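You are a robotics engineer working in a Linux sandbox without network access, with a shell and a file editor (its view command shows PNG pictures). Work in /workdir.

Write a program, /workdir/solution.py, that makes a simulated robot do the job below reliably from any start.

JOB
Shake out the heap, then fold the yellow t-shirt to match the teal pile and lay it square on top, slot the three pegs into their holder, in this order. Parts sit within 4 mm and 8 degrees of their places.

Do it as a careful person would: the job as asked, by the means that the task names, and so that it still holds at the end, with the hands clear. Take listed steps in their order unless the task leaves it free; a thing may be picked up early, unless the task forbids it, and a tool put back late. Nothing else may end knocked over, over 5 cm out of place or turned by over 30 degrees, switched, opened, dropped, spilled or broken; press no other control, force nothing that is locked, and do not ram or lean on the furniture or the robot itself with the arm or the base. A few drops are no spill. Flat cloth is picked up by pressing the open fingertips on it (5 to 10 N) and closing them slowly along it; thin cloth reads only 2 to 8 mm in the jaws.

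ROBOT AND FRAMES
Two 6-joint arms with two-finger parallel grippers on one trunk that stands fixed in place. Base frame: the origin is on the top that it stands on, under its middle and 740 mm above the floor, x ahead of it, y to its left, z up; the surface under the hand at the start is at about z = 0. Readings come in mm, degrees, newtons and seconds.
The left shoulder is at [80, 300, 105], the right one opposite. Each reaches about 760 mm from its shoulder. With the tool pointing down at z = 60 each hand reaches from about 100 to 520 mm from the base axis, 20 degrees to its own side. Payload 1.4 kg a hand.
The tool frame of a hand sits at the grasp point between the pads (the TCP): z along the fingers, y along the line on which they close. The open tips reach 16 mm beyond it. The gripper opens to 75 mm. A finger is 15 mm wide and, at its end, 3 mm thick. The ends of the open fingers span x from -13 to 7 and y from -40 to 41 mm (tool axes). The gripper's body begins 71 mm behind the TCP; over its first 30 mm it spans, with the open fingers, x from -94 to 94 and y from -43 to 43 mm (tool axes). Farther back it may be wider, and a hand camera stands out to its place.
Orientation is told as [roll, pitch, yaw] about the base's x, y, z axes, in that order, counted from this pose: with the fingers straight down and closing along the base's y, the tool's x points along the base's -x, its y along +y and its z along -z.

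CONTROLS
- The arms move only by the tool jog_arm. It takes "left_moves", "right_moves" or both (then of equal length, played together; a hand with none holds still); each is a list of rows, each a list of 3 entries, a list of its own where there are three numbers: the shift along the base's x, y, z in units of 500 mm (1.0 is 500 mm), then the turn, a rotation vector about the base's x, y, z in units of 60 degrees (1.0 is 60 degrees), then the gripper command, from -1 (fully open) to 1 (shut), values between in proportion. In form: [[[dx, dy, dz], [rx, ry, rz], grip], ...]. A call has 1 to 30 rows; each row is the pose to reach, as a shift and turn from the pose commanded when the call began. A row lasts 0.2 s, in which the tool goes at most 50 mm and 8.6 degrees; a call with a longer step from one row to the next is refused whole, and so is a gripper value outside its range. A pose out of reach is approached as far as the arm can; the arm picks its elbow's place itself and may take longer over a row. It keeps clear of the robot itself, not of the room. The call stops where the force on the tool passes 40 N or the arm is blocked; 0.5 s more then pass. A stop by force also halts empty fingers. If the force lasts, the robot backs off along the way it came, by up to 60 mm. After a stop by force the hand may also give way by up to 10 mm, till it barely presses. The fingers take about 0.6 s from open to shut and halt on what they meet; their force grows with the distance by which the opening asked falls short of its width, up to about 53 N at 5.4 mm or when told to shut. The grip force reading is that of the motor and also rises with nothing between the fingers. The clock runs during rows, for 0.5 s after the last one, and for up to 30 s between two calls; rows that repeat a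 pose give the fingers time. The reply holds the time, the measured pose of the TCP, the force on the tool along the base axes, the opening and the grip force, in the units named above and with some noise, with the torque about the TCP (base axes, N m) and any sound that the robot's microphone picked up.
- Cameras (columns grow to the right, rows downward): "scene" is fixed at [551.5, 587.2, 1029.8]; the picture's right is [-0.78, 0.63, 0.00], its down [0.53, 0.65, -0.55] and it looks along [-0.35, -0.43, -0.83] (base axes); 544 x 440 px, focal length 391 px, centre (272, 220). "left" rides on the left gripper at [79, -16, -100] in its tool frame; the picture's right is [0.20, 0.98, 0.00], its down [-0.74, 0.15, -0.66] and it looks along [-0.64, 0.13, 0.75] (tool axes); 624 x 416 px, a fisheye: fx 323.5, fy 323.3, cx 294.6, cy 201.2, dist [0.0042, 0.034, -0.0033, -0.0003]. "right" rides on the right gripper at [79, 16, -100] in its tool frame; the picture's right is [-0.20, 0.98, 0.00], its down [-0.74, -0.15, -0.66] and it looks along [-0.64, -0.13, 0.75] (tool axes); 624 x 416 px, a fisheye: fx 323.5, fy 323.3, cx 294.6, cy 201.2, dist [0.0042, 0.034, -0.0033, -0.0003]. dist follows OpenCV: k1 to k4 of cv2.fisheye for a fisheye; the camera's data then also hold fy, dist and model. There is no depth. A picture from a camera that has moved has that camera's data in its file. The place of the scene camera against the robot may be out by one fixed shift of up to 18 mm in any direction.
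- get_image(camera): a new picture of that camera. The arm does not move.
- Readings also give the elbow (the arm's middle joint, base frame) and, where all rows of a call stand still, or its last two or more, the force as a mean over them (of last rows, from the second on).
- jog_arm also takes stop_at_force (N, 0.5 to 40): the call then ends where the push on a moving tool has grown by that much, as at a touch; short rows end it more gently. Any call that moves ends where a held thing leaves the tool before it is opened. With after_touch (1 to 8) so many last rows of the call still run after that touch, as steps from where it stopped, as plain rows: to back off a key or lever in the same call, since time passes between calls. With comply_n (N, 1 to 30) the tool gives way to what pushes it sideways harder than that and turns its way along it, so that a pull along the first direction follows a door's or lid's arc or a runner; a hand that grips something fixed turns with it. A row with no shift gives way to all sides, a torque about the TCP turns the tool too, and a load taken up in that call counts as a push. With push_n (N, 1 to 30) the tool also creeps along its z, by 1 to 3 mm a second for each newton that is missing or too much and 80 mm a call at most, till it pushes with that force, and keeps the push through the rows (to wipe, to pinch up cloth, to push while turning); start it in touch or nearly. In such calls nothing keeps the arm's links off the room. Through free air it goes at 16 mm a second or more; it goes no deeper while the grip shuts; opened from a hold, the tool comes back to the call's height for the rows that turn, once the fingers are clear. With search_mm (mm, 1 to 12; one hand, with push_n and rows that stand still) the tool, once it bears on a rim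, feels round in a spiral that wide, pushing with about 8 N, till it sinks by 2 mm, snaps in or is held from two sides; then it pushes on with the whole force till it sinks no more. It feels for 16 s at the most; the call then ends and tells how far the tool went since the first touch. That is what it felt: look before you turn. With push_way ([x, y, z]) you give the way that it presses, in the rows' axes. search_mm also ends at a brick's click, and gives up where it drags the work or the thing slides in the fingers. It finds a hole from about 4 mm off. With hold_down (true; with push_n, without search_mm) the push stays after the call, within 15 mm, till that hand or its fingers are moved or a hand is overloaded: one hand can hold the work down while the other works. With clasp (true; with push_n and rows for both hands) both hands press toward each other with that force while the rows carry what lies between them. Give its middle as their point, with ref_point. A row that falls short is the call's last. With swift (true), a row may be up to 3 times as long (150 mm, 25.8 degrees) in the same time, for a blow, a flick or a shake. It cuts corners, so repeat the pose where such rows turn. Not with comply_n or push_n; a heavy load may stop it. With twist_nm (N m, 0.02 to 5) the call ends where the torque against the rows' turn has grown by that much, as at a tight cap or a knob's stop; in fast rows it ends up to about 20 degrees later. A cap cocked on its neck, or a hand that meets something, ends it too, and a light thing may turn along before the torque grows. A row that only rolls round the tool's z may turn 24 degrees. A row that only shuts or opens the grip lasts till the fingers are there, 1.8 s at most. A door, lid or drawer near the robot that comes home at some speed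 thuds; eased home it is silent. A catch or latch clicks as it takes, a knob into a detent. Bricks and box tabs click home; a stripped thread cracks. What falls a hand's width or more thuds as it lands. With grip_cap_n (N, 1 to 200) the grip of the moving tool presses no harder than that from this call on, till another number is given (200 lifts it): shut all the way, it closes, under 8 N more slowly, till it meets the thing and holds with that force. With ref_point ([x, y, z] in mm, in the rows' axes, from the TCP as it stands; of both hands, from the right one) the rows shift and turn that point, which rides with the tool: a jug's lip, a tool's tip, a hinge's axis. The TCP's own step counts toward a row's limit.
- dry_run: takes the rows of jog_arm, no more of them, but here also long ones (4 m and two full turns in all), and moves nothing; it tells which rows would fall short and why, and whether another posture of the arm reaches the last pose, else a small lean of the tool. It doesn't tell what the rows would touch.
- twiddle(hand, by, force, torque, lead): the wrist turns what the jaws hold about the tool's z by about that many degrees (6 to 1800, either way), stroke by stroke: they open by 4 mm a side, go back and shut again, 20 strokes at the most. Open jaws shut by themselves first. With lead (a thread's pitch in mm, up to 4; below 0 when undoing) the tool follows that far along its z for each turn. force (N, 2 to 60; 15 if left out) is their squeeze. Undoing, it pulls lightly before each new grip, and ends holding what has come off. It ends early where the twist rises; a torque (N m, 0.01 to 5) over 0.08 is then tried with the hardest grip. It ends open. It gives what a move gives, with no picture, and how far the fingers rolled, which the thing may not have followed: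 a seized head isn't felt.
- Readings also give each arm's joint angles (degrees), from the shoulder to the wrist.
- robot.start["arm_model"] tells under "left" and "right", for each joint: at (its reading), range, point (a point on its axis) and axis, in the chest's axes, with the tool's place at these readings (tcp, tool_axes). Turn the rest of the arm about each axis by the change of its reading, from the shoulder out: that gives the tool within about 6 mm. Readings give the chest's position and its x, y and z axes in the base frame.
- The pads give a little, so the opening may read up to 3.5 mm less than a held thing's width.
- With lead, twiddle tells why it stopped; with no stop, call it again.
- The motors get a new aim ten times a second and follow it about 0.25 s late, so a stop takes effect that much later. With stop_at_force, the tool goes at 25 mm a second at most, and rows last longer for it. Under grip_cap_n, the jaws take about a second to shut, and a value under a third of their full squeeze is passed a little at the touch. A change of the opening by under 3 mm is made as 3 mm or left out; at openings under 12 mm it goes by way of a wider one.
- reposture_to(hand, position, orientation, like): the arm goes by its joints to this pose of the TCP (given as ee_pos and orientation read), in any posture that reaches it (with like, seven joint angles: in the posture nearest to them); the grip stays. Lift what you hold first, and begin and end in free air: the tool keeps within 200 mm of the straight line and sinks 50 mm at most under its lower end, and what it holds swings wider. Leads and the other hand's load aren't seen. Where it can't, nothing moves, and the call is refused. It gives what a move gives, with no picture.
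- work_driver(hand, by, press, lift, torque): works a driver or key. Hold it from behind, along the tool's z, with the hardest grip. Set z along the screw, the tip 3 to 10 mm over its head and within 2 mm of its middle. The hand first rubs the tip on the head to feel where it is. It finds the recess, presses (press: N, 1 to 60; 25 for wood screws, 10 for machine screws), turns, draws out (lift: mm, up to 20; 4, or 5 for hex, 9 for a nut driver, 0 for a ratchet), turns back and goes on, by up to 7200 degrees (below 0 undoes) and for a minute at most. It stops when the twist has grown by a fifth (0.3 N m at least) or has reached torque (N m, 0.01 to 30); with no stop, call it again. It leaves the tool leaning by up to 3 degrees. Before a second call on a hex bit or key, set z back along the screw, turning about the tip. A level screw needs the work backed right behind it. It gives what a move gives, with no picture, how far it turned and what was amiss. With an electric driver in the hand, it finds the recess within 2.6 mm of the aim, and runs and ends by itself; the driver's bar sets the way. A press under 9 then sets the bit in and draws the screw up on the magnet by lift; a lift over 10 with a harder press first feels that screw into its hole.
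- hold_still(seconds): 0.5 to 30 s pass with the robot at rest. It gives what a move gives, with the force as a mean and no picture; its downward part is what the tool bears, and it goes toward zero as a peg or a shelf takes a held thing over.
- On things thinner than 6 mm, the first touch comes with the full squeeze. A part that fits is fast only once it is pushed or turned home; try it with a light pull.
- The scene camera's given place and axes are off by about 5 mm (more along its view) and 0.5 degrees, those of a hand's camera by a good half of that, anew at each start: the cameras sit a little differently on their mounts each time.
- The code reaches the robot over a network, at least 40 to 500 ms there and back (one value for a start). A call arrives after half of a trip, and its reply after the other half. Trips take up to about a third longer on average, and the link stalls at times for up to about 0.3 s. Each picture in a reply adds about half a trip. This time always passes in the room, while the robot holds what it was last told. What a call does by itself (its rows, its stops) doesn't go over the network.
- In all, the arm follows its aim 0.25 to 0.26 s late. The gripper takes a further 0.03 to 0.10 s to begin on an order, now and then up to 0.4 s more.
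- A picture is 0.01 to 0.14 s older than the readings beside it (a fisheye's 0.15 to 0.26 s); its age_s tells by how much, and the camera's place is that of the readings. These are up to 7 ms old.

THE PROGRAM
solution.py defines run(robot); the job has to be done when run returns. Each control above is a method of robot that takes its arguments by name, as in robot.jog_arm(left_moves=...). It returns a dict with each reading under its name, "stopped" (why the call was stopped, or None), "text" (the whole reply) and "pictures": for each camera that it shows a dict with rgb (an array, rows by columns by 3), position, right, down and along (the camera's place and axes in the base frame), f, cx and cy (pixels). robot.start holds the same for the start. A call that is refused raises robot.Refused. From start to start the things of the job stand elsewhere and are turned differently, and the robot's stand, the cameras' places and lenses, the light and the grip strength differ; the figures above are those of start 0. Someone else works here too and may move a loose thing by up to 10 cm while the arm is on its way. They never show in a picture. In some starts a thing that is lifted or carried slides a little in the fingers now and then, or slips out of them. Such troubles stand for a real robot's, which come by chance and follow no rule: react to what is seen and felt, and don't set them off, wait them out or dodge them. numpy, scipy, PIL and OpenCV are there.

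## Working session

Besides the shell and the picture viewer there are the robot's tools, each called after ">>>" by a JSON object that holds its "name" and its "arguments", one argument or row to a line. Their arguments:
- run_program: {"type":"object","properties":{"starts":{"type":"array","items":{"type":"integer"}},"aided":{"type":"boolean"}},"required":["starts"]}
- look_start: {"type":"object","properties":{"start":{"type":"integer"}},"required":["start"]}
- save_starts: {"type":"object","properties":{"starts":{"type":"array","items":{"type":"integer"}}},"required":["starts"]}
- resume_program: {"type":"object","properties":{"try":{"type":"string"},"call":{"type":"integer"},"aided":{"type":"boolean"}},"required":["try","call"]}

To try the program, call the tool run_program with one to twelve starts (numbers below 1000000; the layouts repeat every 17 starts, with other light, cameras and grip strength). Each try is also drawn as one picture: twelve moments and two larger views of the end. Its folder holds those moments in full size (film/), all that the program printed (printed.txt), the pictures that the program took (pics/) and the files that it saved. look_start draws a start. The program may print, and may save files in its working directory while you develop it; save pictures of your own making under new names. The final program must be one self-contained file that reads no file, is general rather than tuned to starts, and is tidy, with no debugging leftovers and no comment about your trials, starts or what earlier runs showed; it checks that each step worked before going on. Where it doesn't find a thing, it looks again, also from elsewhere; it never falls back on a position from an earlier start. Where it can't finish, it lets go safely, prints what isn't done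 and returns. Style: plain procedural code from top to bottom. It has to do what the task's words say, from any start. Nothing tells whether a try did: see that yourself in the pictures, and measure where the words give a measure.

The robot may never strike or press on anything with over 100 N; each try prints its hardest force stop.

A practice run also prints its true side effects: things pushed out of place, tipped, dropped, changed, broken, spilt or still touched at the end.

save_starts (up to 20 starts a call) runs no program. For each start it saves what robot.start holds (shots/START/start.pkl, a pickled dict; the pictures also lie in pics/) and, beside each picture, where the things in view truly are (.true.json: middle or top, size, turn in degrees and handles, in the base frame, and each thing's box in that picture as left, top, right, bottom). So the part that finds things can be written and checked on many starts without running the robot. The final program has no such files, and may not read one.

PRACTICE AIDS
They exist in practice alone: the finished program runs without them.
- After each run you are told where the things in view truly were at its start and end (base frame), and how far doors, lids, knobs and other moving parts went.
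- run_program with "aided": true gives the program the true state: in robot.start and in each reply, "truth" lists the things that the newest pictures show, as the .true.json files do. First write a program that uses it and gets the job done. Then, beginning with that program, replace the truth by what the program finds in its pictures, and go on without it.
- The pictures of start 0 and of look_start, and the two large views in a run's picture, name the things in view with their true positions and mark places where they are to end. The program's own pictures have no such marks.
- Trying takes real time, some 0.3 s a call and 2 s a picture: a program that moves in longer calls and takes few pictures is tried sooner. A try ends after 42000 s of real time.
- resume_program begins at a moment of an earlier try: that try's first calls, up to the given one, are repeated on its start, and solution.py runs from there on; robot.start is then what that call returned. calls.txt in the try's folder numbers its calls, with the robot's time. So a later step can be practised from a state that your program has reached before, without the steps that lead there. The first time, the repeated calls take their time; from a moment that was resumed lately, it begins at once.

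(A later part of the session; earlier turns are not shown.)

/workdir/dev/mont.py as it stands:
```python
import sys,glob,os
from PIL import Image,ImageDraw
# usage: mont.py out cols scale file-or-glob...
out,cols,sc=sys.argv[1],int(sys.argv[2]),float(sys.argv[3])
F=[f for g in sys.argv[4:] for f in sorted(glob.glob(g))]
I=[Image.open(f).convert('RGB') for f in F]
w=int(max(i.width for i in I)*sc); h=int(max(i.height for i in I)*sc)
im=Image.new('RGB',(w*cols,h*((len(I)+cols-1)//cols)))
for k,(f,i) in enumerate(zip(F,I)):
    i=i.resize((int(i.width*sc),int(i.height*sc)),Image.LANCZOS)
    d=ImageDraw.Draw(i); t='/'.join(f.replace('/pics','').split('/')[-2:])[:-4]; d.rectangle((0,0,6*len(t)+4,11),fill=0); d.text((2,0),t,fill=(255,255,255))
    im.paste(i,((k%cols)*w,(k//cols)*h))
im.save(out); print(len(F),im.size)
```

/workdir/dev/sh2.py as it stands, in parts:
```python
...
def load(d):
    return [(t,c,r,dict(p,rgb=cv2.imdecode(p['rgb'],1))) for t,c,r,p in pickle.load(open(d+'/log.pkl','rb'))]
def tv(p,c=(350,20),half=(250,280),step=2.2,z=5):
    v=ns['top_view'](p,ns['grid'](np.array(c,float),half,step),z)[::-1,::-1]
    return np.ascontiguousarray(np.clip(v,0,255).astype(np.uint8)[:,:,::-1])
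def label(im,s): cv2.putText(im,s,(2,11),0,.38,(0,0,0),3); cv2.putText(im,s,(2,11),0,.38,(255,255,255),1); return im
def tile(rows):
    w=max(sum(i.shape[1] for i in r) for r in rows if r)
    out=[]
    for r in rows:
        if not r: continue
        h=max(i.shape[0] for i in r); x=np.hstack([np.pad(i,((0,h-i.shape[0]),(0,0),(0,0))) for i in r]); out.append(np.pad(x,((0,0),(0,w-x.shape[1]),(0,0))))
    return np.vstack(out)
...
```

View /workdir/runs/003_start3/film.png

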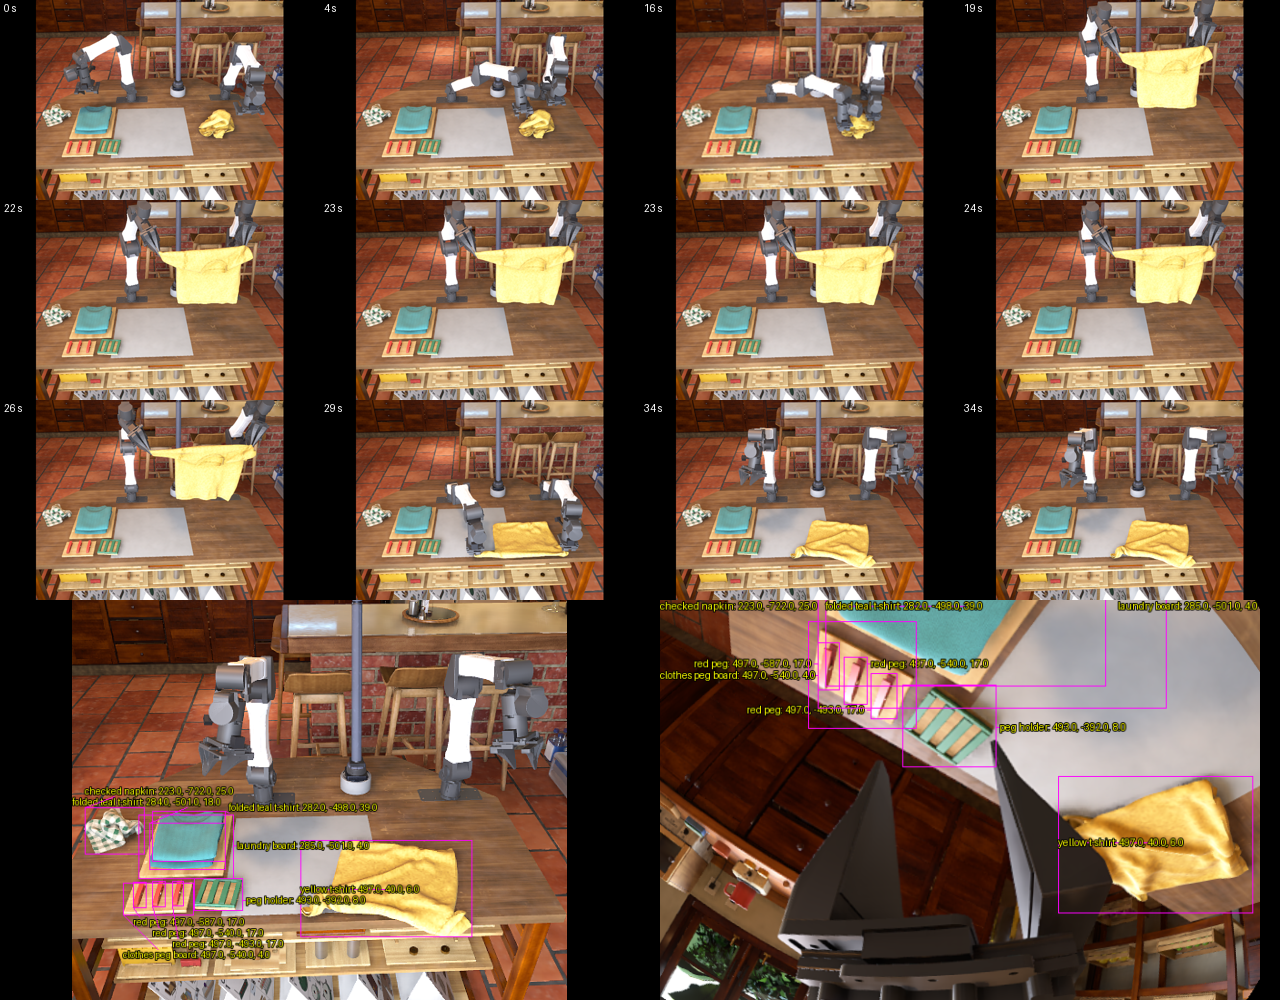

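```bash
cd /workdir; ls runs/003_start9/pics/*.png | head -40; python3 dev/mont.py /tmp/a.jpg 3 0.8 'runs/003_start9/pics/00[2468]_right.png' 'runs/003_start9/pics/01?_right.png' 'runs/003_start9/pics/02?_right.png' 'runs/003_start9/pics/03[0-3]_right.png'; head -40 runs/003_start9/printed.txt | cut -c1-200
```

```text
runs/003_start9/pics/000_left.png
runs/003_start9/pics/000_right.png
runs/003_start9/pics/000_scene.png
runs/003_start9/pics/002_right.png
runs/003_start9/pics/004_right.png
runs/003_start9/pics/006_right.png
runs/003_start9/pics/009_right.png
runs/003_start9/pics/011_right.png
runs/003_start9/pics/014_right.png
runs/003_start9/pics/016_right.png
runs/003_start9/pics/018_right.png
runs/003_start9/pics/020_right.png
runs/003_start9/pics/023_right.png
runs/003_start9/pics/025_right.png
runs/003_start9/pics/027_right.png
runs/003_start9/pics/030_right.png
runs/003_start9/pics/032_right.png
runs/003_start9/pics/034_right.png
runs/003_start9/pics/035_scene.png
runs/003_start9/pics/039_right.png
runs/003_start9/pics/040_scene.png
runs/003_start9/pics/047_right.png
runs/003_start9/pics/048_scene.png
runs/003_start9/pics/055_right.png
runs/003_start9/pics/056_scene.png
runs/003_start9/pics/063_right.png
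runs/003_start9/pics/064_scene.png
13 (1497, 1660)
view t 1.6 stop None wall 4 
    right [330.0, -452.0, 199.8] [-4.8, -8.9, 0.9] F [-3.3, 0.9, -2.5] w 74.9 0.2
  TRUTH {'centre': [357.0, 186.0, 33.0], 'corners': [[283.0, 285.0, 5.0], [257.0, 235.0, 1.0], [385.0, 74.0, 6.0], [451.0, 168.0, 18.0]], 'top_z': 115.0, 'own_corners': [[292.0, 183.0, 2.0], [347.0, 1
view t 3.1 stop None wall 10 
    right [418.9, -449.8, 152.7] [-3.0, -6.6, 0.0] F [-5.3, 1.4, -1.7] w 74.9 0.2
  TRUTH {'centre': [357.0, 186.0, 33.0], 'corners': [[283.0, 285.0, 5.0], [257.0, 235.0, 1.0], [385.0, 74.0, 6.0], [451.0, 168.0, 18.0]], 'top_z': 115.0, 'own_corners': [[292.0, 183.0, 2.0], [347.0, 1
view t 4.5 stop None wall 16 
    right [449.0, -419.5, 109.7] [-0.9, -2.7, -0.1] F [-2.1, 0.8, -1.1] w 74.9 0.0
  TRUTH {'centre': [357.0, 186.0, 33.0], 'corners': [[283.0, 285.0, 5.0], [257.0, 235.0, 1.0], [385.0, 74.0, 6.0], [451.0, 168.0, 18.0]], 'top_z': 115.0, 'own_corners': [[292.0, 183.0, 2.0], [347.0, 1
view t 6.4 stop None wall 23 
    right [253.2, -479.3, 146.6] [0.0, 0.2, -0.4] F [2.3, -1.4, 1.4] w 74.9 0.0
  TRUTH {'centre': [357.0, 186.0, 33.0], 'corners': [[283.0, 285.0, 5.0], [257.0, 235.0, 1.0], [385.0, 74.0, 6.0], [451.0, 168.0, 18.0]], 'top_z': 115.0, 'own_corners': [[292.0, 183.0, 2.0], [347.0, 1
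view t 8.9 stop None wall 33 
    right [299.2, -420.0, 151.2] [0.4, -0.3, -59.4] F [1.1, -1.4, 1.5] w 74.9 0.0
  TRUTH {'centre': [357.0, 186.0, 33.0], 'corners': [[283.0, 285.0, 5.0], [257.0, 235.0, 1.0], [385.0, 74.0, 6.0], [451.0, 168.0, 18.0]], 'top_z': 115.0, 'own_corners': [[292.0, 183.0, 2.0], [347.0, 1
view t 12.4 stop None wall 47 
    right [300.7, -557.6, 150.9] [-0.4, 0.2, 39.3] F [-2.1, 1.9, -1.5] w 74.9 0.0
  TRUTH {'centre': [357.0, 186.0, 33.0], 'corners': [[283.0, 285.0, 5.0], [257.0, 235.0, 1.0], [385.0, 74.0, 6.0], [451.0, 168.0, 18.0]], 'top_z': 115.0, 'own_corners': [[292.0, 183.0, 2.0], [347.0, 1
over t 14.5 stop None wall 56 
    right [499.2, -590.2, 77.0] [-10.2, -15.5, 2.1] F [-6.0, 2.6, -2.0] w 36.0 0.0
  TRUTH {'centre': [357.0, 186.0, 33.0], 'corners': [[283.0, 285.0, 5.0], [257.0, 235.0, 1.0], [385.0, 74.0, 6.0], [451.0, 168.0, 18.0]], 'top_z': 115.0, 'own_corners': [[292.0, 183.0, 2.0], [347.0, 1
down t 15.8 stop None wall 63 
    right [493.6, -585.2, 30.7] [-7.6, -11.1, 0.7] F [2.2, -1.5, 0.9] w 36.0 0.0
  TRUTH {'centre': [357.0, 186.0, 33.0], 'corners': [[283.0, 285.0, 5.0], [257.0, 235.0, 1.0], [385.0, 74.0, 6.0], [451.0, 168.0, 18.0]], 'top_z': 115.0, 'own_corners': [[292.0, 183.0, 2.0], [347.0, 1
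close t 17.3 stop None wall 72 
    right [495.0, -586.3, 30.2] [-7.7, -11.3, 0.5] F [5.3, -3.7, 3.6] w 12.2 53.6
  TRUTH {'centre': [357.0, 186.0, 33.0], 'corners': [[283.0, 285.0, 5.0], [257.0, 235.0, 1.0], [385.0, 74.0, 6.0], [451.0, 168.0, 18.0]], 'top_z': 115.0, 'own_corners': [[292.0, 183.0, 2.0], [347.0, 1
up t 18.4 stop None wall 81 
    right [497.1, -585.6, 77.1] [-10.0, -15.0, 1.2] F [-5.6, 2.4, -0.3] w 12.2 53.3
  TRUTH {'centre': [357.0, 186.0, 33.0], 'corners': [[283.0, 285.0, 5.0], [257.0, 235.0, 1.0], [385.0, 74.0, 6.0], [451.0, 168.0, 18.0]], 'top_z': 115.0, 'own_corners': [[292.0, 183.0, 2.0], [347.0, 1
over t 20.3 stop None wall 92 
    right [496.4, -395.2, 79.1] [-1.1, -3.7, 0.3] F [-6.4, 2.3, -0.9] w 11.9 54.0
  TRUTH {'centre': [357.0, 186.0, 33.0], 'corners': [[283.0, 285.0, 5.0], [257.0, 235.0, 1.0], [385.0, 74.0, 6.0], [451.0, 168.0, 18.0]], 'top_z': 115.0, 'own_corners': [[292.0, 183.0, 2.0], [347.0, 1
over t 21.8 stop None wall 101 
    right [495.5, -395.5, 46.4] [0.0, 0.0, 0.0] F [-6.5, 2.6, -1.0] w 11.9 53.8
  TRUTH {'centre': [357.0, 186.0, 33.0], 'corners': [[283.0, 285.0, 5.0], [257.0, 235.0, 1.0], [385.0, 74.0, 6.0], [451.0, 168.0, 18.0]], 'top_z': 115.0, 'own_corners': [[292.0, 183.0, 2.0], [347.0, 1
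down t 23.3 stop stopped in row 1 (right hand): the force on the tool changed by as much as was asked; the commanded pose now lies on the row's line, as far along as the tool got wall 110 ["stopped in
    right [495.8, -395.1, 42.7] [0.0, 0.0, 0.1] F [-5.5, 1.4, -1.1] w 11.9 53.4
  TRUTH {'centre': [357.0, 186.0, 33.0], 'corners': [[283.0, 285.0, 5.0], [257.0, 235.0, 1.0], [385.0, 74.0, 6.0], [451.0, 168.0, 18.0]], 'top_z': 115.0, 'own_corners': [[292.0, 183.0, 2.0], [347.0, 1
open t 24.4 stop None wall 117 
```

View /tmp/a.jpg

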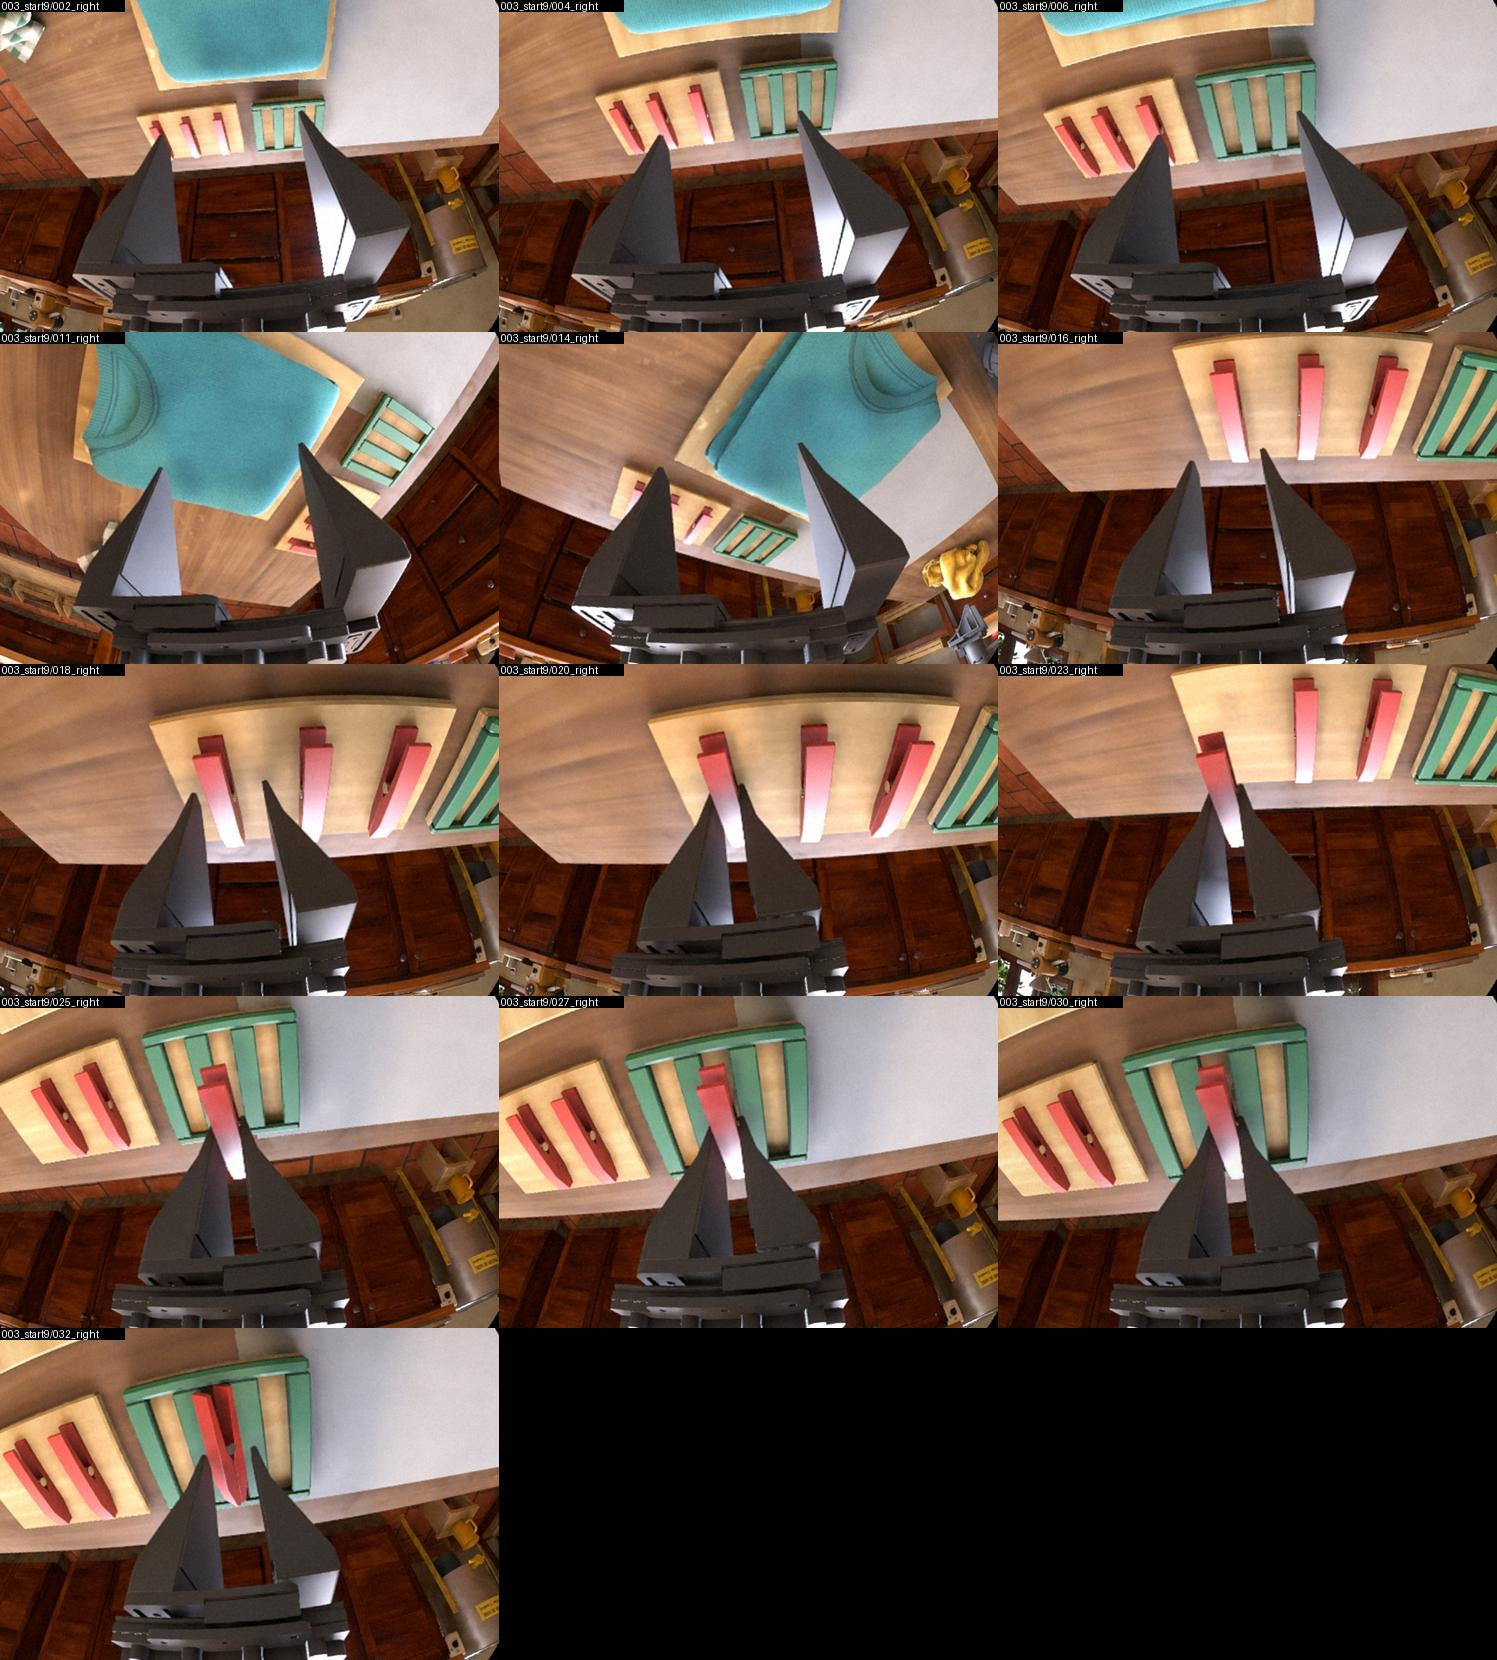

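```bash
cd /workdir; cat > /tmp/t.py <<'E'
import sys; sys.path.insert(0,'/workdir/dev')
from sh2 import *
import json
from PIL import Image
def pic(f):
    p=json.load(open(f[:-4]+'.json')); p['rgb']=np.array(Image.open(f).convert('RGB')); return p
T=json.load(open('shots/9/pics/000_scene.true.json'))['things']
for t in T:
    if 'peg' in t['name']: print(t)
h=[t for t in T if 'holder' in t['name']][0]
rows=[]
for n in ('006','004','027'):
    p=pic(f'runs/003_start9/pics/{n}_right.png'); print({k:v for k,v in p.items() if k!='rgb'})
    r=[]
    for z in (6,11,16):
        im=tv(p,h['centre'][:2],(62,62),0.25,z)
        for k in range(-60,61,10):
            c=248-k*4; cv2.line(im,(c,0),(c,8 if k else 20),(0,0,255)); cv2.line(im,(0,c),(8 if k else 20,c),(0,0,255))
        r.append(label(im,f'{n} z{z}'))
    rows.append(r)
cv2.imwrite('/tmp/a.jpg',tile(rows))
E
python3 /tmp/t.py
```

```text
{'name': 'peg holder', 'centre': [497.0, -395.0, 8.0], 'size': [100.0, 96.0, 16.0], 'yaw': 90.0, 'tilt': 0, 'foot_top_z': [0.0, 16.0], 'box': [293, 293, 354, 349]}
{'name': 'red peg', 'centre': [497.0, -587.0, 17.0], 'size': [13.0, 76.0, 17.0], 'yaw': 90.0, 'tilt': 0, 'foot_top_z': [8.0, 25.0], 'box': [254, 372, 291, 404]}
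{'name': 'red peg', 'centre': [497.0, -540.0, 17.0], 'size': [13.0, 76.0, 17.0], 'yaw': 90.0, 'tilt': 0, 'foot_top_z': [8.0, 25.0], 'box': [269, 353, 305, 383]}
{'name': 'red peg', 'centre': [497.0, -493.0, 17.0], 'size': [13.0, 76.0, 17.0], 'yaw': 90.0, 'tilt': 0, 'foot_top_z': [8.0, 25.0], 'box': [283, 337, 318, 364]}
{'name': 'clothes peg board', 'centre': [497.0, -540.0, 4.0], 'size': [150.0, 100.0, 8.0], 'yaw': 90.0, 'tilt': 0, 'foot_top_z': [0.0, 8.0], 'box': [243, 331, 328, 420]}
{'position': [364.6, -401.4, 204.3], 'right': [0.2043, 0.9789, -0.0033], 'down': [0.7054, -0.1449, 0.6939], 'along': [0.6788, -0.1441, -0.72], 'f': 323.5, 'cx': 294.6, 'cy': 201.2, 'fy': 323.3, 'dist': [0.0042, 0.034, -0.0033, -0.0003], 'model': 'fisheye', 'age_s': 0.192}
{'position': [328.7, -427.8, 240.8], 'right': [0.207, 0.978, -0.0254], 'down': [0.6576, -0.1199, 0.7438], 'along': [0.7244, -0.1707, -0.6679], 'f': 323.5, 'cx': 294.6, 'cy': 201.2, 'fy': 323.3, 'dist': [0.0042, 0.034, -0.0033, -0.0003], 'model': 'fisheye', 'age_s': 0.177}
{'position': [416.1, -379.0, 145.4], 'right': [0.2017, 0.9795, 0.0017], 'down': [0.7366, -0.1529, 0.6588], 'along': [0.6455, -0.1316, -0.7523], 'f': 323.5, 'cx': 294.6, 'cy': 201.2, 'fy': 323.3, 'dist': [0.0042, 0.034, -0.0033, -0.0003], 'model': 'fisheye', 'age_s': 0.18}
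```

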